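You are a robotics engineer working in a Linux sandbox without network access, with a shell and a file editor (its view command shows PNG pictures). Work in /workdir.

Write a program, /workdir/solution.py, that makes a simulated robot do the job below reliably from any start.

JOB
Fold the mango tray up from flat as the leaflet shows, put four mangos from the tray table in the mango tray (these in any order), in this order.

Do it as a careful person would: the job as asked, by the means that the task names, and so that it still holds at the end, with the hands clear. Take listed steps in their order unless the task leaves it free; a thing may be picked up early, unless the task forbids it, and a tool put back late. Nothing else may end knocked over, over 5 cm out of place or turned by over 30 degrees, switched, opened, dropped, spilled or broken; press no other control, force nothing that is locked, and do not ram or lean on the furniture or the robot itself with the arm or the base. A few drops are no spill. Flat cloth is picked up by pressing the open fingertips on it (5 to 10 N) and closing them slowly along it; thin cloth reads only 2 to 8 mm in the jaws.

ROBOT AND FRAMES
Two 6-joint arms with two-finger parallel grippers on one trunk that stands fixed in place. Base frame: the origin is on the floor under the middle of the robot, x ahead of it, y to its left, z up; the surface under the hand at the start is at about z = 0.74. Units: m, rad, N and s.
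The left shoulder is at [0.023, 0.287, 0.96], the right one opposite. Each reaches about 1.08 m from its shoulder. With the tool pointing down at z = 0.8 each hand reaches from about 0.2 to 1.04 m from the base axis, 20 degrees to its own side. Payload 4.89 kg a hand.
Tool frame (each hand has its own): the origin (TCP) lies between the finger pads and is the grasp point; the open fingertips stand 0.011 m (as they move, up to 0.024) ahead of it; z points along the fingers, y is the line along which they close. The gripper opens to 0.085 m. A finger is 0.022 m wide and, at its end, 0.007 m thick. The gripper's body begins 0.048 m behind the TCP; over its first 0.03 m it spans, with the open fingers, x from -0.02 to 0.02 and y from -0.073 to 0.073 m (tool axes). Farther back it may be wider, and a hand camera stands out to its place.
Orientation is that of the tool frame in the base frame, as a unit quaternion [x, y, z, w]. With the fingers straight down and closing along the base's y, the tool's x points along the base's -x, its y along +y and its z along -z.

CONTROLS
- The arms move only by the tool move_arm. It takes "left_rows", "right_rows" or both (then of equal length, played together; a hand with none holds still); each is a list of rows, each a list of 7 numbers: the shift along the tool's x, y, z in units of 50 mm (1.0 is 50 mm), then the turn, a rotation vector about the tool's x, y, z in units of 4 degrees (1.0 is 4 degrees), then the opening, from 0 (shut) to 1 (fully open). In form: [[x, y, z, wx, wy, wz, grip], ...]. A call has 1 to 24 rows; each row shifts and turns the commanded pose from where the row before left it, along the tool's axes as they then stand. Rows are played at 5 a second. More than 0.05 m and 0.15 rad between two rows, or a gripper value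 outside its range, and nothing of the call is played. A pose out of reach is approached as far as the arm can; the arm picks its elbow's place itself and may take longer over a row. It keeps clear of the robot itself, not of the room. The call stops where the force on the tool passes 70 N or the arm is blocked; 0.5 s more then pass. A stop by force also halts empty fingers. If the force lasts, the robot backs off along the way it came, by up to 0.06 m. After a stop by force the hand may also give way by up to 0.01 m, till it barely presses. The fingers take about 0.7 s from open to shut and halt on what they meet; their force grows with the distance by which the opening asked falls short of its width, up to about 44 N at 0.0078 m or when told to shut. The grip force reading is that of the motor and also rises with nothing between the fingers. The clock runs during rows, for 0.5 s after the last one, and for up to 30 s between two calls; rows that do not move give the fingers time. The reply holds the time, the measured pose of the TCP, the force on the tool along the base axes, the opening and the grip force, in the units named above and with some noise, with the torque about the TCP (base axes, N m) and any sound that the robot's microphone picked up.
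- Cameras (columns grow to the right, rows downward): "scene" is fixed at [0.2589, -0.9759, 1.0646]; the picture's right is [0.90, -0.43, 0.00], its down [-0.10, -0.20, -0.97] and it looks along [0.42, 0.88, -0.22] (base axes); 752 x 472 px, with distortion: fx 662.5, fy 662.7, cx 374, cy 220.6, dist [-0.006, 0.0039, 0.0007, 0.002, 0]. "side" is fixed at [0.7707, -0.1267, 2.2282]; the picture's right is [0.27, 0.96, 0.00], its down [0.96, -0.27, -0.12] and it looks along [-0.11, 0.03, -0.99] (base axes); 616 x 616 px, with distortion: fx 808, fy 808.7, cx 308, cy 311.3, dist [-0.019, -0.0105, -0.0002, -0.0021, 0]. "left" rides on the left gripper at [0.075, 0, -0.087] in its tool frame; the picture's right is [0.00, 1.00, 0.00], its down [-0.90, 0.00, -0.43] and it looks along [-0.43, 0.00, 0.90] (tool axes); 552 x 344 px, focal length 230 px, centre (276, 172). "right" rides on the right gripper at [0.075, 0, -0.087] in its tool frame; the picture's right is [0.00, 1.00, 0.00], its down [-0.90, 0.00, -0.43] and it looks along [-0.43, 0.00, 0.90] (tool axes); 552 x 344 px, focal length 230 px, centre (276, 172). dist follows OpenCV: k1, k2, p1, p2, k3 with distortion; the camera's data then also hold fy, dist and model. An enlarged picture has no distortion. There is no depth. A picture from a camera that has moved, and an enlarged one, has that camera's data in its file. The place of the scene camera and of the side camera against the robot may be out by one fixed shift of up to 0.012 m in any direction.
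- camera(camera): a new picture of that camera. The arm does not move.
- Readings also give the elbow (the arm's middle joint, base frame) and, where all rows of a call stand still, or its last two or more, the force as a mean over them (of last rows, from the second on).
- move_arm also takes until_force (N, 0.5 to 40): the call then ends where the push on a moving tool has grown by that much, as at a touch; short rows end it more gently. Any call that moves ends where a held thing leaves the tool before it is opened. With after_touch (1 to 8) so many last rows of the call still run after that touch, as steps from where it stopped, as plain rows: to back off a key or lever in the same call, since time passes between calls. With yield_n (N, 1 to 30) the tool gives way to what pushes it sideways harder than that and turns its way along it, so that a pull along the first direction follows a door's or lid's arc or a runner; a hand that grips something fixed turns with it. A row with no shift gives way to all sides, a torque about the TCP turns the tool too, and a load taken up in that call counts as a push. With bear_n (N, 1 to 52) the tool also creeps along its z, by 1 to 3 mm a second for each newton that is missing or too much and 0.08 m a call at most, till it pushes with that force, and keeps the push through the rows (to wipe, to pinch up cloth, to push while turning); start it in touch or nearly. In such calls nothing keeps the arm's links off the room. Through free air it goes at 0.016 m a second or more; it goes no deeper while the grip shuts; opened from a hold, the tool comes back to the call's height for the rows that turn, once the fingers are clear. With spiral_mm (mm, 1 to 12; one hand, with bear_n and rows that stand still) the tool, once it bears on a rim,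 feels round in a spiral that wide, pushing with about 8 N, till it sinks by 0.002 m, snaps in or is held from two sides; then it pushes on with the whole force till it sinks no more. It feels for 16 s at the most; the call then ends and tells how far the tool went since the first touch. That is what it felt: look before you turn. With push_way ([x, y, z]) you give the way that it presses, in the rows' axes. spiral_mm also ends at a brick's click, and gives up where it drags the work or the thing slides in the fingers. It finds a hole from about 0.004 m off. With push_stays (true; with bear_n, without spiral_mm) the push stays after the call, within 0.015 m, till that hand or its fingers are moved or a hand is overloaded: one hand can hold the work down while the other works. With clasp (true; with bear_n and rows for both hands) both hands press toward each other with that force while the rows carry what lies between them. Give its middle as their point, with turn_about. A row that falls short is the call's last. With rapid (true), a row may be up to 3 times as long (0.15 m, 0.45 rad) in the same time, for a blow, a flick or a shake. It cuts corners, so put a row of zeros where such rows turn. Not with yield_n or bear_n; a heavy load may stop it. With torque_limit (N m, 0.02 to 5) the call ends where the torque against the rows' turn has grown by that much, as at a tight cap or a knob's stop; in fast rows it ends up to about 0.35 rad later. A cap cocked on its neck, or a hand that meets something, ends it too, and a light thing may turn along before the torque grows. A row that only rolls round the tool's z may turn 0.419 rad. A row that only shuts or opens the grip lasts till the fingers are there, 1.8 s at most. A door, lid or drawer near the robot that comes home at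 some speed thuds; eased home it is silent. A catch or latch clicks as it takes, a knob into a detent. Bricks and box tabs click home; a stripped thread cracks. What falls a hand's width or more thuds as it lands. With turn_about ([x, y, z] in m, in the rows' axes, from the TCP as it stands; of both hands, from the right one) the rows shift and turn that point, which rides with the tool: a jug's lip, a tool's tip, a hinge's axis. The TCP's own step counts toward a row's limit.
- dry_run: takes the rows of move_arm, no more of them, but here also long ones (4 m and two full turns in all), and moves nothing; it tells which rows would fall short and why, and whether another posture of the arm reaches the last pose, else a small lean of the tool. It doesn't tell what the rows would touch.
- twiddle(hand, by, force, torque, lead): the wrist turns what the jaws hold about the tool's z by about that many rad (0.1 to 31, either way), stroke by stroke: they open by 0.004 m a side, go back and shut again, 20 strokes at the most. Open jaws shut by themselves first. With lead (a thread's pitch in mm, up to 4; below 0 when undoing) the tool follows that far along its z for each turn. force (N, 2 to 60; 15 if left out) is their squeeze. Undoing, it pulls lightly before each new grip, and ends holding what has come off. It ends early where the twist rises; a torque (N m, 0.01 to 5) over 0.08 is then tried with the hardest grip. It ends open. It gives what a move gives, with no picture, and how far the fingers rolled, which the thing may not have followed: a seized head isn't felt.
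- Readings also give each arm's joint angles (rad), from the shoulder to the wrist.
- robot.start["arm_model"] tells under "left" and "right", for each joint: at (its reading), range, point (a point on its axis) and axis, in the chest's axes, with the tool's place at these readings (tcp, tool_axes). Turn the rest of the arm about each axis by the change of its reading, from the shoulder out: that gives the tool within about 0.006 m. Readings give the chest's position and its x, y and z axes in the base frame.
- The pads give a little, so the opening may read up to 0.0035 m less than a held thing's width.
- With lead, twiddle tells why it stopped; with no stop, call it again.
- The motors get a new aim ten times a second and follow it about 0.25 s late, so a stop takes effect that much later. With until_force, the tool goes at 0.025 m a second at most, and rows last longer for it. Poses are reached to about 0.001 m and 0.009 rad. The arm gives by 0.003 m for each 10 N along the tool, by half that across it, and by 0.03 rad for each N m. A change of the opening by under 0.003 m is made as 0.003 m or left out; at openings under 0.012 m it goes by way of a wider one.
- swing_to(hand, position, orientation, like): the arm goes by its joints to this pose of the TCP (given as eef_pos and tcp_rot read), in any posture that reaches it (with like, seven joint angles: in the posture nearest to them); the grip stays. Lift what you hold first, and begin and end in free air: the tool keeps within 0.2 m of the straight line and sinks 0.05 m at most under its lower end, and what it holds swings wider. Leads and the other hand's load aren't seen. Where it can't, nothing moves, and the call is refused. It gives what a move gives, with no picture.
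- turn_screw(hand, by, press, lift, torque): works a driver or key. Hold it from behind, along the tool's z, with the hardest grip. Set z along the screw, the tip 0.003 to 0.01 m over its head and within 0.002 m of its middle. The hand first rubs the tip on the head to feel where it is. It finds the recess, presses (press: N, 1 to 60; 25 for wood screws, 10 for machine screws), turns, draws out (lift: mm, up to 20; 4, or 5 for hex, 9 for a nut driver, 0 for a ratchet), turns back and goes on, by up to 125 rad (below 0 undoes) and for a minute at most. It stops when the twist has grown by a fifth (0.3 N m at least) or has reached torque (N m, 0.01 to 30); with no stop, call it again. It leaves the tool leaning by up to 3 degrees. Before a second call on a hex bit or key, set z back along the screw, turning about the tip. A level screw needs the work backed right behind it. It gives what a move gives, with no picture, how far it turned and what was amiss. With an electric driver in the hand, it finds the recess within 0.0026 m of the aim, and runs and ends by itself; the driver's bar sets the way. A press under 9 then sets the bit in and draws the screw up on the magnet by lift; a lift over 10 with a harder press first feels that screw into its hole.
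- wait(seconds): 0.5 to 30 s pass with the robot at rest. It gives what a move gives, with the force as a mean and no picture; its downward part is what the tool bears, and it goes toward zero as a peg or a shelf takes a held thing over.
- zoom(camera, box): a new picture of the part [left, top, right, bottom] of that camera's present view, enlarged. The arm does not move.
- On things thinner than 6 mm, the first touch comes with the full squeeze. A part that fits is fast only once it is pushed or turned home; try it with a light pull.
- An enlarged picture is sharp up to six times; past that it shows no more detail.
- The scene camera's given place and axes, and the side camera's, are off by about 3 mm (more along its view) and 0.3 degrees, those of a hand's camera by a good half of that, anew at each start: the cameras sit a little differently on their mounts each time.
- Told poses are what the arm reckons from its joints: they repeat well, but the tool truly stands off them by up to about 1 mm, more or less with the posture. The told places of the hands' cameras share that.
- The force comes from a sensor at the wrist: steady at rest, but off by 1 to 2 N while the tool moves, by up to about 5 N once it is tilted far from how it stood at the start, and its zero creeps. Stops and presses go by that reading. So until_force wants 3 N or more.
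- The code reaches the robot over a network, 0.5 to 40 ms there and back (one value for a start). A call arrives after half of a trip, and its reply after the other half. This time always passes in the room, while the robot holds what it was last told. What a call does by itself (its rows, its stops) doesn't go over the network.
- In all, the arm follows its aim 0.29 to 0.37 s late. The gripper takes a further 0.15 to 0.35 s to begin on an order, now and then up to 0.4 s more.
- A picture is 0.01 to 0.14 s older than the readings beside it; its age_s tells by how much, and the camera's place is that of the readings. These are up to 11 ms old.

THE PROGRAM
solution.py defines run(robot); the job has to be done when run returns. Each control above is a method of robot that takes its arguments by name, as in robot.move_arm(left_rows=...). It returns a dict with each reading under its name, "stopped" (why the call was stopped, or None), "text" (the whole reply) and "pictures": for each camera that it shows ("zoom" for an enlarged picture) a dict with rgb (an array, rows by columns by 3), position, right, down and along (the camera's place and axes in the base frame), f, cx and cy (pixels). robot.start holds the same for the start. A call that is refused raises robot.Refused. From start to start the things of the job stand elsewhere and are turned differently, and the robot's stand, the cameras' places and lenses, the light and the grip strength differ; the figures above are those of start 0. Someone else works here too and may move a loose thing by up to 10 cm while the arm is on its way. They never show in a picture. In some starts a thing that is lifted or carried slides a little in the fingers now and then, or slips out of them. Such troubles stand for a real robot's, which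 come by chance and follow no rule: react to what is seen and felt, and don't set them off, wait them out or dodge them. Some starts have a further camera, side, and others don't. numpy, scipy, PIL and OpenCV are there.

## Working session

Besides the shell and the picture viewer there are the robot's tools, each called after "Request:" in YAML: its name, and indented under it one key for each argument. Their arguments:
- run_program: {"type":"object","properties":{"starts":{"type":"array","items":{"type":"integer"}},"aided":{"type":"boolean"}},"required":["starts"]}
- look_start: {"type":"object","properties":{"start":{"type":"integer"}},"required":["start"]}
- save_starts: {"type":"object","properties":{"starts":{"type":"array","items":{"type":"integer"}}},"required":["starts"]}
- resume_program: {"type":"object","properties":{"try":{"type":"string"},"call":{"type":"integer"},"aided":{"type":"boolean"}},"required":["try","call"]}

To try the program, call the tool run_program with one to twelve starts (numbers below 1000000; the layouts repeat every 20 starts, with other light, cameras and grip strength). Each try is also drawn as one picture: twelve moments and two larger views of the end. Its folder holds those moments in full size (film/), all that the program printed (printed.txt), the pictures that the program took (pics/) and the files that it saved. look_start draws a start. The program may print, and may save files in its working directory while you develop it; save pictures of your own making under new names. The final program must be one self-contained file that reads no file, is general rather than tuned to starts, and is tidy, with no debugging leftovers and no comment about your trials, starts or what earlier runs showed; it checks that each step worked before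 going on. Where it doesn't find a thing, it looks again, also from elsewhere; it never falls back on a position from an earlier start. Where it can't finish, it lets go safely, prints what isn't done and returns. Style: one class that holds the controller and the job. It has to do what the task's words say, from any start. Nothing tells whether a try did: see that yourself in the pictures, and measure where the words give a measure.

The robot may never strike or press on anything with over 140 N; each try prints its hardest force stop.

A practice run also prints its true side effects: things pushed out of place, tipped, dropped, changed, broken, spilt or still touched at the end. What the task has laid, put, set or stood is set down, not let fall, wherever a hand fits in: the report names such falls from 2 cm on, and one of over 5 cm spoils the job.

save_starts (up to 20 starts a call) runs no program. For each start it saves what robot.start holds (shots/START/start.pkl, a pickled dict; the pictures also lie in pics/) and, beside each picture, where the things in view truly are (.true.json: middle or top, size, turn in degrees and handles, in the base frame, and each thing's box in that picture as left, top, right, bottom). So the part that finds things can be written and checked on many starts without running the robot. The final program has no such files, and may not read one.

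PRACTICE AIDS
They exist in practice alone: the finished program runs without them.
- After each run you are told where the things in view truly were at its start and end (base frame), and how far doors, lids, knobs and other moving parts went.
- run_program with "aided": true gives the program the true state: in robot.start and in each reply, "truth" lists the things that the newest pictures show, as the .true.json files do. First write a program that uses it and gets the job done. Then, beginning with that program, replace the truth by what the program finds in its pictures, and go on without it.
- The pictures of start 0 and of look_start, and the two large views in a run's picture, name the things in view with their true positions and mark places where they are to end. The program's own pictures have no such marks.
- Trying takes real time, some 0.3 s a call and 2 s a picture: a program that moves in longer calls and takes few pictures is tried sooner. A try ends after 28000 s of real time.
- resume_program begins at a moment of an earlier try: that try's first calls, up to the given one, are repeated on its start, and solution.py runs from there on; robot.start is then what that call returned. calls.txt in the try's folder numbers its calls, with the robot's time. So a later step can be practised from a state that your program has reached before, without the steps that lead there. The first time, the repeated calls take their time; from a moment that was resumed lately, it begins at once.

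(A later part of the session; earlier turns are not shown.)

Request:
run_program:
  starts: [25,39]
  aided: true

```text
start 25: the program ran to its end; ended at 726 s after 461 calls; force stops 0; side effects: none; picture: runs/048_start25/film.png
truly, at the start (base frame, m): mango tray middle [0.706, 0.069, 0.741], turned -64.0 degrees; mango middle [0.78, -0.311, 0.765], turned 25.0 degrees; mango tray inside top [0.709, 0.071, 0.743], turned -64.0 degrees; mango middle [0.573, -0.32, 0.765], turned -14.0 degrees; mango middle [0.559, 0.42, 0.765], turned -28.0 degrees; mango middle [0.772, 0.482, 0.765], turned -15.0 degrees; mango tray right front ear middle [0.685, -0.14, 0.741], turned to 0.0 degrees (shut 90.0, open 0.0); mango tray left inner wall middle [0.594, 0.302, 0.741], turned to 0.0 degrees (shut 90.0, open 0.0); mango tray left wall top middle [0.61, 0.268, 0.741], turned to 0.0 degrees (shut 90.0, open 0.0); mango tray left outer wall middle [0.626, 0.234, 0.741], turned to 0.0 degrees (shut 90.0, open 0.0); mango tray front wall middle [0.606, 0.021, 0.741], turned to 0.0 degrees (shut 90.0, open 0.0); mango tray right outer wall middle [0.785, -0.095, 0.741], turned to 0.0 degrees (shut 90.0, open 0.0); mango tray left front ear middle [0.529, 0.184, 0.741], turned to 0.0 degrees (shut 90.0, open 0.0); mango tray right wall top middle [0.802, -0.129, 0.741], turned to 0.0 degrees (shut 90.0, open 0.0); mango tray right inner wall middle [0.818, -0.163, 0.741], turned to 0.0 degrees (shut 90.0, open 0.0); mango tray left back ear middle [0.726, 0.279, 0.741], turned to 0.0 degrees (shut 90.0, open 0.0)
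truly, at the end (base frame, m): mango tray middle [0.709, 0.074, 0.741], turned -67.0 degrees; mango middle [0.78, -0.311, 0.765], turned 25.0 degrees; mango tray inside top [0.712, 0.075, 0.743], turned -67.0 degrees; mango middle [0.573, -0.32, 0.765], turned -14.0 degrees; mango middle [0.559, 0.42, 0.765], turned -28.0 degrees; mango middle [0.772, 0.482, 0.765], turned -15.0 degrees; mango tray left wall top middle [0.651, 0.207, 0.811], turned to 88.6 degrees (shut 90.0, open 0.0); mango tray right wall top middle [0.766, -0.06, 0.811], turned to 79.5 degrees (shut 90.0, open 0.0); mango tray left back ear middle [0.69, 0.224, 0.775], turned to 89.6 degrees (shut 90.0, open 0.0); mango tray left outer wall middle [0.65, 0.21, 0.776], turned to 89.6 degrees (shut 90.0, open 0.0); mango tray left inner wall middle [0.653, 0.204, 0.777], turned to 90.8 degrees (shut 90.0, open 0.0); mango tray right front ear middle [0.727, -0.076, 0.775], turned to 89.6 degrees (shut 90.0, open 0.0); mango tray left front ear middle [0.613, 0.19, 0.775], turned to 89.6 degrees (shut 90.0, open 0.0); mango tray right inner wall middle [0.764, -0.056, 0.778], turned to 99.8 degrees (shut 90.0, open 0.0); mango tray right outer wall middle [0.767, -0.063, 0.776], turned to 89.7 degrees (shut 90.0, open 0.0); mango tray right back ear middle [0.804, -0.043, 0.775], turned to 89.6 degrees (shut 90.0, open 0.0)
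truly, parts that move: mango tray right front ear turns from 90 (shut) to 0 (open) degrees: 0 at the start, -78.8 to 90.1 on the way, 89.6 at the end; mango tray left inner wall turns from 90 (shut) to 0 (open) degrees: 0 at the start, 0 to 129.8 on the way, 90.8 at the end; mango tray left wall top turns from 90 (shut) to 0 (open) degrees: 0 at the start, -0.5 to 90.8 on the way, 88.6 at the end; mango tray left outer wall turns from 90 (shut) to 0 (open) degrees: 0 at the start, 0 to 90.4 on the way, 89.6 at the end; mango tray front wall turns from 90 (shut) to 0 (open) degrees: 0 at the start, 0 to 161.9 on the way, 89.1 at the end; mango tray right outer wall turns from 90 (shut) to 0 (open) degrees: 0 at the start, -0.1 to 90.5 on the way, 89.7 at the end; mango tray left front ear turns from 90 (shut) to 0 (open) degrees: 0 at the start, -78.8 to 90 on the way, 89.6 at the end; mango tray right wall top turns from 90 (shut) to 0 (open) degrees: 0 at the start, -0.4 to 79.9 on the way, 79.5 at the end
cut 0.072
Folding the right end wall: the tabs did not click home.
Folding the right end wall: the tabs did not click home.
Folding the right end wall: the tabs did not click home.
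Folding the right end wall: the tabs did not click home.
The tray is folded and holds four mangos.

start 39: the program ran to its end; ended at 686 s after 423 calls; force stops 0; side effects: none; picture: runs/048_start39/film.png
truly, at the start (base frame, m): mango tray middle [0.712, 0.093, 0.741], turned -113.0 degrees; mango middle [0.793, -0.2, 0.765], turned -3.0 degrees; mango tray inside top [0.716, 0.092, 0.743], turned -113.0 degrees; mango middle [0.773, 0.478, 0.765], turned 32.0 degrees; mango middle [0.63, -0.304, 0.765], turned 16.0 degrees; mango middle [0.592, 0.393, 0.765], turned -3.0 degrees; mango tray left front ear middle [0.68, 0.302, 0.741], turned to 0.0 degrees (shut 90.0, open 0.0); mango tray left inner wall middle [0.812, 0.331, 0.741], turned to 0.0 degrees (shut 90.0, open 0.0); mango tray left wall top middle [0.797, 0.297, 0.741], turned to 0.0 degrees (shut 90.0, open 0.0); mango tray left outer wall middle [0.783, 0.262, 0.741], turned to 0.0 degrees (shut 90.0, open 0.0); mango tray right front ear middle [0.541, -0.03, 0.741], turned to 0.0 degrees (shut 90.0, open 0.0); mango tray right inner wall middle [0.612, -0.145, 0.741], turned to 0.0 degrees (shut 90.0, open 0.0); mango tray right wall top middle [0.627, -0.11, 0.741], turned to 0.0 degrees (shut 90.0, open 0.0); mango tray right outer wall middle [0.641, -0.076, 0.741], turned to 0.0 degrees (shut 90.0, open 0.0); mango tray front wall middle [0.61, 0.136, 0.741], turned to 0.0 degrees (shut 90.0, open 0.0); mango tray right back ear middle [0.744, -0.115, 0.741], turned to 0.0 degrees (shut 90.0, open 0.0)
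truly, at the end (base frame, m): mango tray middle [0.714, 0.068, 0.741], turned -110.0 degrees; mango middle [0.802, -0.231, 0.765], turned -5.0 degrees; mango tray inside top [0.718, 0.067, 0.743], turned -110.0 degrees; mango middle [0.773, 0.478, 0.765], turned 32.0 degrees; mango middle [0.63, -0.304, 0.765], turned 16.0 degrees; mango middle [0.592, 0.393, 0.765], turned -3.0 degrees; mango tray left wall top middle [0.763, 0.205, 0.812], turned to 73.3 degrees (shut 90.0, open 0.0); mango tray right back ear middle [0.705, -0.088, 0.778], turned to 82.6 degrees (shut 90.0, open 0.0); mango tray left front ear middle [0.721, 0.22, 0.778], turned to 89.6 degrees (shut 90.0, open 0.0); mango tray right front ear middle [0.621, -0.055, 0.778], turned to 85.0 degrees (shut 90.0, open 0.0); mango tray left inner wall middle [0.762, 0.201, 0.778], turned to 105.9 degrees (shut 90.0, open 0.0); mango tray left outer wall middle [0.765, 0.208, 0.776], turned to 89.8 degrees (shut 90.0, open 0.0); mango tray right outer wall middle [0.651, -0.104, 0.742], turned to 0.0 degrees (shut 90.0, open 0.0); mango tray right wall top middle [0.638, -0.139, 0.742], turned to 0.0 degrees (shut 90.0, open 0.0); mango tray right inner wall middle [0.625, -0.174, 0.742], turned to 0.0 degrees (shut 90.0, open 0.0); mango tray left back ear middle [0.806, 0.189, 0.778], turned to 89.6 degrees (shut 90.0, open 0.0)
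truly, parts that move: mango tray left front ear turns from 90 (shut) to 0 (open) degrees: 0 at the start, -74.5 to 91.5 on the way, 89.6 at the end; mango tray left inner wall turns from 90 (shut) to 0 (open) degrees: 0 at the start, 0 to 124.5 on the way, 105.9 at the end; mango tray left wall top turns from 90 (shut) to 0 (open) degrees: 0 at the start, -0.5 to 78.2 on the way, 73.3 at the end; mango tray left outer wall turns from 90 (shut) to 0 (open) degrees: 0 at the start, 0 to 90.5 on the way, 89.8 at the end; mango tray right front ear turns from 90 (shut) to 0 (open) degrees: 0 at the start, -74.5 to 86.9 on the way, 85 at the end; mango tray right inner wall turns from 90 (shut) to 0 (open) degrees: 0 at the start, 0 to 0.1 on the way, 0 at the end; mango tray right wall top turns from 90 (shut) to 0 (open) degrees: 0 at the start, 0 to 0.2 on the way, 0 at the end; mango tray right outer wall turns from 90 (shut) to 0 (open) degrees: 0 at the start, 0 to 1.4 on the way, 0 at the end
cut 0.132
Folding the left end wall: the tabs did not click home.
Folding the left end wall: the tabs did not click home.
Folding the left end wall: the tabs did not click home.
Folding the left end wall: the tabs did not click home.
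Folding the left end wall: the tabs did not click home.
Giving up, the tray is not folded and the mangos are not packed: the left end wall could not be folded.
```

```bash
cd /workdir; ls; ls runs | tail -20; wc -l dev/job.py; cat dev/e8.py; cat dev/wrap.py
```

```text
dev
pics
runs
shots
show.py
solution.py
start0
042_start64
042_start86
043_start1000
043_start1002
043_start1005
043_start1011
043_start1013
043_start1015
043_start1017
043_start1018
043_start1030
043_start1034
043_start1048
043_start1066
044_start1000
045_start1013
046_start1013
047_start1013
048_start25
048_start39
973 dev/job.py
def run(robot):
    j = Dev(robot); base = j.achieve; slack = j.slack; cut = [0.0]
    j.slack = lambda hand, pose: slack(hand, pose) - cut[0]
    def achieve(name, *a):
        if 'ears' in name and not cut[0]:
            def tilt(e):
                p = j.pose(.129, e * .151, .033); return np.degrees(np.arccos(min(1, p[1][:, 2] @ j.within_reach(HAND[e], p)[1][:, 2])))
            while max(tilt(1), tilt(-1)) < 19.5: cut[0] += 0.002
            print('cut', round(cut[0], 3))
        base(name, *a)
    j.achieve = achieve; j.pack = lambda: None
    j.run()


# ---------------- dev-only logging wrapper
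import time as _time
np.set_printoptions(precision=1, suppress=True, linewidth=220)
_LOG = []
SNAP = True
def log(*a):
    with open('log.txt', 'a') as f: print(*a, file=f)
class Proxy:
    def __init__(s, r): s.r = r; s.start = r.start; s.Refused = r.Refused; s.n = 0; s.job = None; s.truth = r.start.get('truth'); s.t = 0
    def __getattr__(s, name):
        fn = getattr(s.r, name)
        def call(**kw):
            s.n += 1
            try: rep = fn(**kw)
            except s.Refused as e:
                log(f'  #{s.n} {name} REFUSED {e}'); raise
            s.t = rep.get('t', s.t)
            if rep.get('truth') and rep.get('pictures'): s.truth = rep['truth']
            j = s.job
            if 'left_eef_pos' in rep and name != 'camera' and name != 'zoom':
                keep = j.readings; j.readings = rep
                moved = [h for h in HAND.values() if f'{h}_rows' in kw]
                n = len(kw[moved[0] + '_rows']) if moved else 0
                log(f'  #{s.n} t{s.t:.0f} {name[:5]} n{n}', *[f"{h[0].upper() if h in moved else h[0]}{np.round(j.tips(h)*1000).astype(int)} F{np.round(j.force(h)).astype(int)} g{j.gap(h)*1000:.1f}/{rep[h+'_gripper_force']:.0f}" for h in HAND.values()],
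                    ('STOP ' + rep['stopped'][:90]) if rep['stopped'] else '', *[l for l in rep['text'].splitlines() if l.startswith('heard') or 'short' in l])
                j.readings = keep
            return rep
        return call
class Dev(MangoTrayJob):
    def __init__(s, robot):
        p = Proxy(robot); p.job = s
        if 'left_eef_pos' not in robot.start: p.start = robot.wait(seconds=0.5)
        super().__init__(p)
    def state(s):
        t = s.robot.truth
        if not t: return ''
        out = []
        for x in t:
            if x['name'] == 'mango tray': out.append(f"tray{np.round(s.in_tray(np.array(x['centre']))*1000).astype(int)} yaw{(x['yaw']-s.yaw)%180-90:.1f} tilt{x['tilt']}")
            elif x['name'] == 'mango': out.append(f"m{np.round(s.in_tray(np.array(x['centre']))*1000).astype(int)}@{(x['yaw']-s.yaw+90)%180-90:.0f}")
            elif 'now' in x: out.append(f"{''.join(w[0] for w in x['name'][11:].split())}={x['now']:.0f}")
        return ' '.join(sorted(out))
    def snap(s):
        if SNAP: s.robot.camera(camera='scene')
    def look(s, *h):
        super().look(*h); log(f'  look #{s.robot.n}', h)
    def fit_tray(s):
        ok = super().fit_tray()
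        log(f'  fit {ok} misfit {s.misfit([s.faces(v, s.shape) for v in s.views]):.3f} origin {np.round(s.origin*1000,1)} yaw {s.yaw:.1f}'); return ok
    def survey(s, *a, **k):
        r = super().survey(*a, **k)
        log(f'SURVEY #{s.robot.n} t{s.robot.t:.0f} stage {r} walls {s.shape["wall",1]},{s.shape["wall",-1]} o{np.round(s.origin[:2]*1000)}/{s.yaw:.1f}', s.state()); log('   mangos', *[f"{np.round(m['at']*1000).astype(int)}@{m['heading']:.0f} s{m['seen']:.2f} c{1000*s.clearance(m['at'],m['heading']):.0f}" for m in s.mangos()]); return r
    def confirm_tray(s):
        super().confirm_tray(); log('  confirm', s.state())
def _traced(name):
    base = getattr(MangoTrayJob, name)
    def f(s, *a, **k):
        log(f'{name} #{s.robot.n} t{s.robot.t:.0f}', *[np.round(x,3) if isinstance(x,np.ndarray) else x for x in a if not callable(x) and not isinstance(x, (list, dict))])
        try: return base(s, *a, **k)
        except RuntimeError as e:
            if not getattr(e, 'seen', 0): e.seen = 1; log(f'!! {name}: {e}'); s.snap(); log('   ', s.state())
            raise
    setattr(Dev, name, f)
for _n in ('raise_wall fold_ears square_walls fold_end lift_edge lower_fork lock_end hold_floor pick carry set_down put_back withdraw pack_one make_room part_mangos surround release').split():
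    if hasattr(MangoTrayJob, _n): _traced(_n)
def run(robot):
    t0 = _time.time(); j = Dev(robot)
    try: j.run()
    finally: log('END', j.robot.n, j.robot.t, f'real {_time.time()-t0:.0f}'); print(f't={j.robot.t:.0f} real {_time.time()-t0:.0f}')
```

```bash
cd /workdir; sed -n 1,480p dev/job.py
```

```text
"""Fold the flat mango tray up and lay four mangos in it.

Tray axes: the origin is on the table under the middle of the floor, x runs across the
tray away from the robot, y along it to the left, z up. "side" (+1 back, -1 front) names
a long wall and "end" (+1 left, -1 right) an end wall. Lengths are in m, angles in degrees.
"""
import cv2
import numpy as np
from scipy.optimize import minimize
from scipy.spatial.transform import Rotation

X, Y, Z = np.eye(3)
DOWN = np.diag([-1.0, 1.0, -1.0])
HAND = {1: "left", -1: "right"}

# The blank, measured between its creases.
CARD = 0.003
WALL_X, WALL_HEIGHT = 0.0765, 0.0685
EAR_Y = 0.1448
EAR_OUTLINE = ((0.003, 0), (0.0667, 0), (0.063, 0.048), (0.0505, 0.072), (0.004, 0.072))
END_Y, FLAP_TIP = 0.1474, 0.2905
END_PANELS = ((0.0696, 0.077, 0.077), (0.0065, 0.074, 0.0735), (0.067, 0.0735, 0.0705))
END_MIDDLE, INSIDE_Y = 0.1442, 0.139

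# The mangos.
MANGOS = 4
MANGO_RADIUS, MANGO_CORE, MANGO_Z = 0.03, 0.028, 0.026
NET_AREA = 0.005
LOOSE_GAP, HOLD_GAP, HELD_WIDTH = 0.0625, 0.0505, 0.054
SLOT, SLANT = 0.083, 20.0

# The hands.
FULL_GAP = 0.085
FINGER_HALF, FINGER_THICK = 0.011, 0.007
TIP_AHEAD = ((0, 0.021, 0.043, 0.064, 0.075, 0.085), (0.0236, 0.0239, 0.022, 0.0179, 0.0148, 0.0109))
STIFFNESS = 2800.0
HOVER, CARRY = 0.095, 0.11
TRIES = 5

# The arms: shoulder to wrist when stretched, and the offsets of the three wrist joints.
ARM_LENGTH, WRIST_ASIDE, WRIST_AHEAD, WRIST_BEHIND = 0.817, 0.127, 0.1, 0.242

# The inner fingertip's path at an end wall as (y, z, lean, gap, tilt). The shut fingers go under the
# flap and raise it. Then the jaws fork it: the inner finger rolls the inner wall over and down, while
# the outer one keeps the outer wall upright. The tilt brings the palm's edge over the wall's top.
RAISE_PATH = ((0.288, 0.011, 5, 0, 0), (0.27, 0.035, 15, 0, 0), (0.248, 0.056, 25, 0, 0), (0.228, 0.078, 28, 0, 0))
ROLL_PATH = ((0.205, 0.094, 40, 0.072, 0), (0.165, 0.098, 42, 0.072, 0), (0.124, 0.1, 42, 0.07, 0),
             (0.105, 0.0925, 32, 0.061, 0), (0.1004, 0.078, 20, 0.056, 8), (0.1013, 0.063, 10, 0.05, 16),
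             (0.1062, 0.0485, 0, 0.044, 24), (0.1157, 0.034, 0, 0.0345, 24), (0.118, 0.02, 0, 0.032, 24))


class MangoTrayJob:
    """A step that goes wrong raises RuntimeError; the hands then withdraw, look and try again."""

    def __init__(self, robot):
        self.robot = robot
        self.readings = robot.start
        self.aim = {hand: (*self.measured(hand), 1.0) for hand in HAND.values()}
        self.zero = {}
        self.clicks = {1: 0, -1: 0}
        self.end_in_work = 1
        self.holder = self.carrier = None
        self.origin, self.yaw = np.array([0.6, 0.0, 0.74]), 0.0
        self.table_felt = False
        self.shape = {("wall", side): 0 for side in HAND}
        self.shape.update({("ear", side, end): 0 for side in HAND for end in HAND})
        self.shape.update({("end", end): (0, 0, 0) for end in HAND})
        self.views = []

    # ------------------------------------------------------------------ frames and poses

    @staticmethod
    def turn(axis, degrees):
        return Rotation.from_rotvec(axis * np.radians(degrees)).as_matrix()

    @staticmethod
    def polar(radius, degrees):
        return radius * np.cos(np.radians(degrees)), radius * np.sin(np.radians(degrees))

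    @property
    def axes(self):
        return self.turn(Z, self.yaw)

    def in_tray(self, points):
        return (points - self.origin) @ self.axes

    def pose(self, x, y, z, lean=0.0, gap=0.0, roll=0.0, tilt=0.0):
        """Tool pose with the fingertips' middle at a tray point.

        At roll 0 the jaws close along y, the camera is on the robot's side, and lean tips
        the gripper's body toward +y, tilt toward +x. Roll turns all that about the vertical.
        """
        tool = self.turn(Z, self.yaw + roll) @ self.turn(X, -lean) @ self.turn(Y, tilt) @ DOWN
        tips = self.origin + self.axes @ np.array([x, y, z])
        return tips - tool[:, 2] * np.interp(gap, *TIP_AHEAD), tool, gap / FULL_GAP

    def measured(self, hand):
        return (np.array(self.readings[f"{hand}_eef_pos"]),
                Rotation.from_quat(self.readings[f"{hand}_tcp_rot"]).as_matrix())

    def gap(self, hand):
        return self.readings[f"{hand}_finger_gap"]

    def tips(self, hand):
        position, tool = self.measured(hand)
        return self.in_tray(position + tool[:, 2] * np.interp(self.gap(hand), *TIP_AHEAD))

    def force(self, hand):
        """Force on the tool in tray axes, counted from the last tare."""
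        return (np.array(self.readings[f"{hand}_contact_force"]) - self.zero.get(hand, 0.0)) @ self.axes

    def tare(self, *hands):
        for hand in hands:
            self.zero[hand] = np.array(self.readings[f"{hand}_contact_force"])

    def shifted(self, hand, shift=(0, 0, 0), gap=None):
        position, tool, grip = self.aim[hand]
        return position + self.axes @ np.asarray(shift, float), tool, grip if gap is None else gap / FULL_GAP

    def slack(self, hand, pose):
        """How much farther the arm could stretch in a pose."""
        position, tool, _ = pose
        shoulder = np.add(self.robot.start["chest position"], self.robot.start["arm_model"][hand]["point"][0])
        wrist = position - tool[:, 2] * WRIST_BEHIND - shoulder
        aside = np.arcsin(min(1.0, WRIST_ASIDE / np.hypot(*wrist[:2])))
        heading = np.arctan2(wrist[1], wrist[0]) + np.sign(shoulder[1]) * aside
        ahead = np.array([np.cos(heading), np.sin(heading), 0.0])
        pitch = np.arctan2(tool[:, 2] @ ahead, -tool[2, 2])
        return ARM_LENGTH - np.hypot(wrist @ ahead - WRIST_AHEAD * np.cos(pitch), wrist[2] - WRIST_AHEAD * np.sin(pitch))

    def within_reach(self, hand, pose):
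        """The pose, tipped about the fingertips toward the shoulder as far as the arm's length demands."""
        position, tool, grip = pose
        ahead = np.interp(grip * FULL_GAP, *TIP_AHEAD)
        tips = position + tool[:, 2] * ahead
        axis = np.cross(tips - self.robot.start["arm_model"][hand]["point"][0], Z)
        for angle in range(1, 36):
            if self.slack(hand, pose) > 0.01:
                break
            tipped = self.turn(axis / np.linalg.norm(axis), angle) @ tool
            pose = (tips - tipped[:, 2] * ahead, tipped, grip)
        return pose

    # ------------------------------------------------------------------ motion

    def listen(self, reply):
        for line in reply.get("text", "").splitlines():
            if line.startswith("heard"):
                self.clicks[self.end_in_work] += line.count("click")
        return reply

    def resync(self):
        self.aim = {hand: (*self.measured(hand), aim[2]) for hand, aim in self.aim.items()}

    def rows(self, hand, path, step):
        rows = []
        for pose in path:
            target, goal_tool, grip = self.within_reach(hand, pose)
            position, tool, _ = self.aim[hand]
            shift, twist = target - position, Rotation.from_matrix(tool.T @ goal_tool).as_rotvec()
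            count = max(1, int(np.ceil(max(np.linalg.norm(shift) / step, np.linalg.norm(twist) / 0.145))))
            for _ in range(count):
                row = (*(tool.T @ shift / count / 0.05), *(np.degrees(twist / count) / 4), np.clip(grip, 0, 1))
                rows.append([float(value) for value in row])
                tool = tool @ Rotation.from_rotvec(twist / count).as_matrix()
            self.aim[hand] = (target, goal_tool, grip)
        return rows

    def attempt(self, paths, step=0.048, guard=None, rest=0):
        """Run the hands through their poses. Returns why the robot stopped early, or None."""
        rows = {hand: self.rows(hand, path, step) for hand, path in paths.items()}
        count = max(map(len, rows.values())) + rest
        for own in rows.values():
            own += [[0.0] * 6 + own[-1][6:]] * (count - len(own))
        options = {"until_force": guard} if guard else {}
        for first in range(0, count, 24):
            batch = {f"{hand}_rows": own[first:first + 24] for hand, own in rows.items()}
            try:
                self.readings = self.listen(self.robot.move_arm(**batch, **options))
                stopped = self.readings["stopped"]
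            except self.robot.Refused as refusal:
                stopped = str(refusal)
            if stopped:
                self.resync()
                return stopped
        return None

    def move(self, paths, **options):
        stopped = self.attempt(paths, **options)
        if stopped:
            raise RuntimeError(stopped)

    def travel(self, paths):
        """Move through free air, come to rest and make sure that the hands got there."""
        self.move(paths, rest=1)
        for hand in paths:
            position, tool = self.measured(hand)
            miss = np.linalg.norm(position - self.aim[hand][0])
            self.aim[hand] = (position, tool, self.aim[hand][2])
            if miss > 0.015:
                raise RuntimeError(f"the {hand} hand fell short of its aim")

    def grip(self, hand, gap):
        return self.attempt({hand: [self.shifted(hand, gap=gap)]}, rest=2)

    def press(self, wanted, rounds=5, tolerance=2.0):
        """Shift the aims till the tools bear the wanted forces; None leaves an axis alone."""
        for _ in range(rounds):
            paths = {}
            for hand, goal in wanted.items():
                missing = np.nan_to_num(np.array(goal, float) - self.force(hand))
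                if np.linalg.norm(missing) > tolerance:
                    paths[hand] = [self.shifted(hand, -0.85 * missing / STIFFNESS)]
            if not paths:
                return
            self.move(paths, step=0.004)

    def withdraw(self):
        """Let go of the card and lift the hands straight up, last the one that pins the floor."""
        for hand in sorted(HAND.values(), key=lambda hand: hand == self.holder):
            if 0.002 < self.gap(hand) < 0.04:
                self.grip(hand, 0.045)
            self.lift(hand, 0.15)
        self.holder = None

    def lift(self, hand, height):
        for _ in range(3):
            position, tool = self.measured(hand)
            rise = height - self.tips(hand)[2]
            if rise > 0.02:
                self.attempt({hand: [(position + Z * part, tool, self.aim[hand][2]) for part in (0.003, rise)]})

    # ------------------------------------------------------------------ pictures

    def view(self, picture):
        """Sort a picture's pixels. "card" runs from +1 on green card to -1 on bare table."""
        rgb = cv2.GaussianBlur(picture["rgb"].astype(np.float32) / 255, (0, 0), 0.8)
        hue, colour, light = cv2.split(cv2.cvtColor(rgb, cv2.COLOR_RGB2HSV))
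        greenness = (rgb[..., 1] - rgb[..., 0]) / (rgb[..., 1] + rgb[..., 0] + 0.01)
        brown = (hue > 15) & (hue < 47) & (colour > 0.26) & (light > 0.2)
        wood_hue, wood_colour, wood_light, wood_green = (
            [np.median(plane[brown]) for plane in (hue, colour, light, greenness)]
            if brown.sum() > 500 else (33, 0.4, 0.6, -0.1))
        vivid = colour > np.where(light > 0.95, 0.85 * wood_colour, 0.42)
        yellow = (hue > wood_hue + 13) & (hue < 85) & vivid & (light > 0.15)
        net = cv2.morphologyEx(yellow.astype(np.uint8), cv2.MORPH_CLOSE, np.ones((7, 7)))
        net = cv2.morphologyEx(net, cv2.MORPH_OPEN, np.ones((5, 5)))
        card = np.clip((greenness - wood_green - 0.13) / 0.09, -1, 1)
        green = (card > 0) & (hue < 175) & (colour > 0.2) & (light > 0.08)
        wood = (card <= 0) & (hue > 12) & (hue < 100) & (colour > 0.66 * wood_colour) & (light > 0.33 * wood_light)
        card = (card * ((green | wood) & (net == 0))).astype(np.float32)
        view = {"eye": np.array(picture["position"]), "net": net, "card": card,
                "axes": np.array([picture["right"], picture["down"], picture["along"]]),
                "f": picture["f"], "centre": np.array([picture["cx"], picture["cy"]]) - 0.5}
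        for finger in self.fingers():
            if np.all((finger - view["eye"]) @ view["axes"][2] > 0.02):
                cv2.fillConvexPoly(card, cv2.convexHull(np.rint(self.project(view, finger)).astype(np.int32)), 0)
        return view

    def fingers(self):
        """The corners of a box round each finger pad."""
        for hand in HAND.values():
            position, tool = self.measured(hand)
            half, ahead = self.gap(hand) / 2, np.interp(self.gap(hand), *TIP_AHEAD)
            for side in HAND:
                yield position + np.array([(x, side * y, z) for x in (-0.013, 0.013) for y in (half - 0.002, half + 0.01)
                                           for z in (ahead + 0.002, ahead - 0.045)]) @ tool.T

    def look(self, *hands):
        self.views = [self.view(self.listen(self.robot.camera(camera=hand))["pictures"][hand])
                      for hand in hands or HAND.values()]

    @staticmethod
    def project(view, points):
        local = (points - view["eye"]) @ view["axes"].T
        return view["centre"] + view["f"] * local[..., :2] / np.maximum(local[..., 2:], 0.01)

    def card_at(self, view, points):
        column, row = np.moveaxis(np.rint(self.project(view, points)).astype(int) + 1, -1, 0)
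        padded = np.pad(view["card"], 1)
        return padded[np.clip(row, 0, padded.shape[0] - 1), np.clip(column, 0, padded.shape[1] - 1)]

    # ------------------------------------------------------------------ finding the tray

    def panels(self, shape):
        """Outlines of the tray's panels in tray axes, for given crease angles."""
        middle = Z * CARD / 2
        outlines = [[middle + X * x * WALL_X + Y * y * END_Y for x, y in ((1, 1), (1, -1), (-1, -1), (-1, 1))]]
        for side in HAND:
            cos, sin = self.polar(1, shape["wall", side])
            foot, up, inward = middle + X * side * WALL_X, X * side * cos + Z * sin, Z * cos - X * side * sin
            outlines.append([foot + up * h * WALL_HEIGHT + Y * y * EAR_Y
                             for h, y in ((0, 1), (1, 1), (1, -1), (0, -1))])
            for end in HAND:
                cos, sin = self.polar(1, shape["ear", side, end])
                outlines.append([foot + Y * end * (EAR_Y + r * cos) + inward * r * sin + up * h
                                 for h, r in EAR_OUTLINE])
        for end in HAND:
            near = middle + Y * end * END_Y
            for (length, wide, narrow), angle in zip(END_PANELS, np.cumsum(shape["end", end])):
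                out, up = self.polar(length, angle)
                far = near + Y * end * out + Z * up
                outlines.append([near - X * wide, near + X * wide, far + X * narrow, far - X * narrow])
                near = far
        return [np.array(outline) for outline in outlines]

    def faces(self, view, shape):
        """The panels' faces that are turned toward a camera."""
        eye, faces = self.in_tray(view["eye"]), []
        for outline in self.panels(shape):
            normal = np.cross(outline[1] - outline[0], outline[2] - outline[1])
            normal *= np.sign(normal @ (eye - outline[0])) / np.linalg.norm(normal)
            faces.append(outline + normal * CARD / 2)
        return faces

    def silhouette(self, view, faces, origin, yaw):
        """The share of each pixel that the tray covers."""
        height, width = view["card"].shape
        mask, axes = np.zeros((2 * height, 2 * width), np.uint8), self.turn(Z, yaw)
        for face in faces:
            corners = 2 * self.project(view, origin + face @ axes.T) + 0.5
            cv2.fillConvexPoly(mask, np.rint(16 * corners).astype(np.int32), 255, shift=4)
        return cv2.resize(mask, (width, height), interpolation=cv2.INTER_AREA).astype(np.float32) / 255

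    def agreement(self, faces, origin, yaw):
        """Green covered less table covered, if the tray stood there."""
        return sum(float(np.vdot(self.silhouette(view, own, origin, yaw), view["card"]))
                   for view, own in zip(self.views, faces))

    def fit_tray(self):
        """Refine the tray's place. Returns whether it then matches the pictures."""
        faces = [self.faces(view, self.shape) for view in self.views]
        for reach in (0.012, 0.003):
            axes = self.axes

            def place(change):
                return self.origin + axes[:, :2] @ change[:2], self.yaw + 250 * change[2]

            simplex = np.vstack([np.zeros(3), reach * np.eye(3)])
            best = minimize(lambda change: -self.agreement(faces, *place(change)), np.zeros(3), method="Nelder-Mead",
                            options={"initial_simplex": simplex, "xatol": 3e-4, "fatol": np.inf, "maxfev": 120})
            self.origin, self.yaw = place(best.x)
        return self.misfit(faces) < 0.2

    def score(self, shape):
        return self.agreement([self.faces(view, shape) for view in self.views], self.origin, self.yaw)

    def fit_walls(self):
        """Measure the long walls that stand while no end wall holds them. Returns whether there are any."""
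        free = [side for side in HAND if any(self.shape["ear", side, end] for end in HAND)
                and not any(map(self.is_rolled, HAND))]
        for side in free:
            self.shape["wall", side] = max(range(60, 91, 2),
                                           key=lambda angle: self.score({**self.shape, ("wall", side): angle}))
        return bool(free)

    def is_rolled(self, end):
        return self.shape["end", end][0] == 90

    def misfit(self, faces):
        """The share of wrong pixels in bands just inside and just outside the tray's outline."""
        right = wrong = 0
        for view, own in zip(self.views, faces):
            mask = (self.silhouette(view, own, self.origin, self.yaw) > 0.5).astype(np.uint8)
            depth = cv2.distanceTransform(mask, cv2.DIST_L2, 3) - cv2.distanceTransform(1 - mask, cv2.DIST_L2, 3)
            height = view["eye"][2] - self.origin[2]
            beyond = np.abs(depth) * height / view["f"] - (0.003 + 0.01 * height)
            votes = (np.sign(depth) * view["card"])[(beyond > 0) & (beyond < 0.012)]
            right, wrong = right + (votes > 0.5).sum(), wrong + (votes < -0.5).sum()
        return 2 * wrong / (right + wrong) if right > 1000 else 1.0

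    def search_tray(self, reach, swing):
        """Try a grid of places and turns round the present estimate and refine the best."""
        points = []
        for outline in self.panels(self.shape):
            first, second = outline[1] - outline[0], outline[-1] - outline[0]
            shares = [(np.arange(count) + 0.5) / count
                      for count in (round(np.linalg.norm(edge) / 0.022) for edge in (first, second))]
            points += [outline[0] + a * first + b * second for a in shares[0] for b in shares[1]]
        steps = np.arange(-reach, reach + 0.001, 0.015)
        origins = self.origin + np.array([(x, y, 0) for x in steps for y in steps])
        yaws = self.yaw + np.arange(-swing, swing + 1, 6)
        scores = [sum(self.card_at(view, origins[:, None] + np.array(points) @ self.turn(Z, yaw).T).sum(axis=1)
                      for view in self.views) for yaw in yaws]
        turn, place = np.unravel_index(np.argmax(scores), np.shape(scores))
        self.origin, self.yaw = origins[place], yaws[turn]
        return self.fit_tray()

    def overview(self, x, y, spread=0.2):
        """Look down with both hands, from either side of a place on the table."""
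        self.attempt({hand: [(np.array([np.clip(x, 0.38, 0.74), y + end * spread, self.origin[2] + 0.32]), DOWN, 0.0)]
                      for end, hand in HAND.items()}, rest=1)
        self.resync()
        self.look()

    def survey(self, stages=({},), spread=0.2):
        """Find the tray from above. Returns which of the given stages it has reached.

        Where the pictures hardly tell, as with an ear seen on its edge, the last stage is taken.
        """
        origin, yaw = self.origin, self.yaw
        for dx, dy in ((0, 0), (-0.12, 0.08), (0.12, -0.08)):
            self.overview(origin[0] - 0.04 + dx, origin[1] + dy, spread)
            for reach in (0, 0.15, 0.33):
                self.origin, self.yaw = origin, yaw
                if reach:
                    self.search_tray(reach, 48)
                start, fits = (self.origin, self.yaw), []
                for stage, angles in enumerate(stages):
                    self.origin, self.yaw = start
                    self.shape.update(angles)
                    matches = self.fit_tray()
                    if self.fit_walls():
                        matches = self.fit_tray()
                    if matches:
                        score = self.score(self.shape) + 150 * (stage == len(stages) - 1)
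                        fits.append((score, stage, self.origin, self.yaw, dict(self.shape)))
                if fits:
                    _, stage, self.origin, self.yaw, self.shape = max(fits)
                    return stage
        self.origin, self.yaw = origin, yaw
        raise RuntimeError("the tray is not to be seen")

    def confirm_tray(self):
        """Look once more from close by, in case the tray has been moved."""
        origin, yaw = self.origin, self.yaw
        self.look()
        if not self.fit_tray() or np.linalg.norm(self.origin - origin) > 0.01 or abs(self.yaw - yaw) > 3:
            self.origin, self.yaw = origin, yaw
            raise RuntimeError("the tray is not where it was")

    # ------------------------------------------------------------------ finding mangos

    def split(self, points, areas):
        """Cut a patch of touching nets into one piece for each. In the tray they lie side by side along y."""
        pieces = max(1, int(areas.sum() / NET_AREA + 0.45))
        along = Y if self.is_inside(points.mean(axis=0)) else np.linalg.eigh(np.cov(points.T, aweights=areas))[1][:, -1]
        order = np.argsort(points @ along)
        piece = np.minimum(np.cumsum(areas[order]) / areas.sum() * pieces, pieces - 0.5).astype(int)
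        return [order[piece == index] for index in range(pieces)]

    def mangos_in(self, view):
        """Mangos by their yellow nets: place and heading in tray axes, and how much is seen."""
        count, labels = cv2.connectedComponents(view["net"])
        found = []
        for label in range(1, count):
            pixels = np.argwhere(labels == label)[:, ::-1]
            rays = np.column_stack([(pixels - view["centre"]) / view["f"], np.ones(len(pixels))]) @ view["axes"]
            if len(pixels) < 60 or rays[:, 2].max() > -0.1:
                continue
            depths = (self.origin[2] + MANGO_Z - view["eye"][2]) / rays[:, 2]
            areas = (depths / view["f"]) ** 2 / np.linalg.norm(rays, axis=1)
            points = self.in_tray(view["eye"] + rays * depths[:, None])
            for own in self.split(points, areas):
                centre = np.average(points[own], axis=0, weights=areas[own])
                sight = centre - self.in_tray(view["eye"])
                across = points[own] - np.outer(points[own] @ sight, sight) / (sight @ sight)
                axis = np.linalg.eigh(np.cov(across.T, aweights=areas[own]))[1][:, -1]
                axis = axis - sight * axis[2] / sight[2]
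                heading = (np.degrees(np.arctan2(axis[1], axis[0])) + self.yaw + 90) % 180 - 90 - self.yaw
                if areas[own].sum() > 0.25 * NET_AREA and np.linalg.norm(centre) < 0.7:
                    found.append({"at": centre[:2], "heading": heading, "seen": areas[own].sum() / NET_AREA,
                                  "range": np.linalg.norm(sight)})
        return found

    def mangos(self):
        """Each mango in the latest pictures once, from the view that shows it best."""
        found = []
        sightings = [mango for view in self.views for mango in self.mangos_in(view)]
        for mango in sorted(sightings, key=lambda mango: mango["range"] + max(0, 0.8 - mango["seen"])):
            if all(np.linalg.norm(mango["at"] - other["at"]) > 0.042 for other in found):
                found.append(mango)
        return found

    @staticmethod
    def is_inside(at):
        return abs(at[0]) < WALL_X and abs(at[1]) < INSIDE_Y

    def is_packed(self, mango):
        return self.is_inside(mango["at"]) and abs(mango["heading"]) < 40
```

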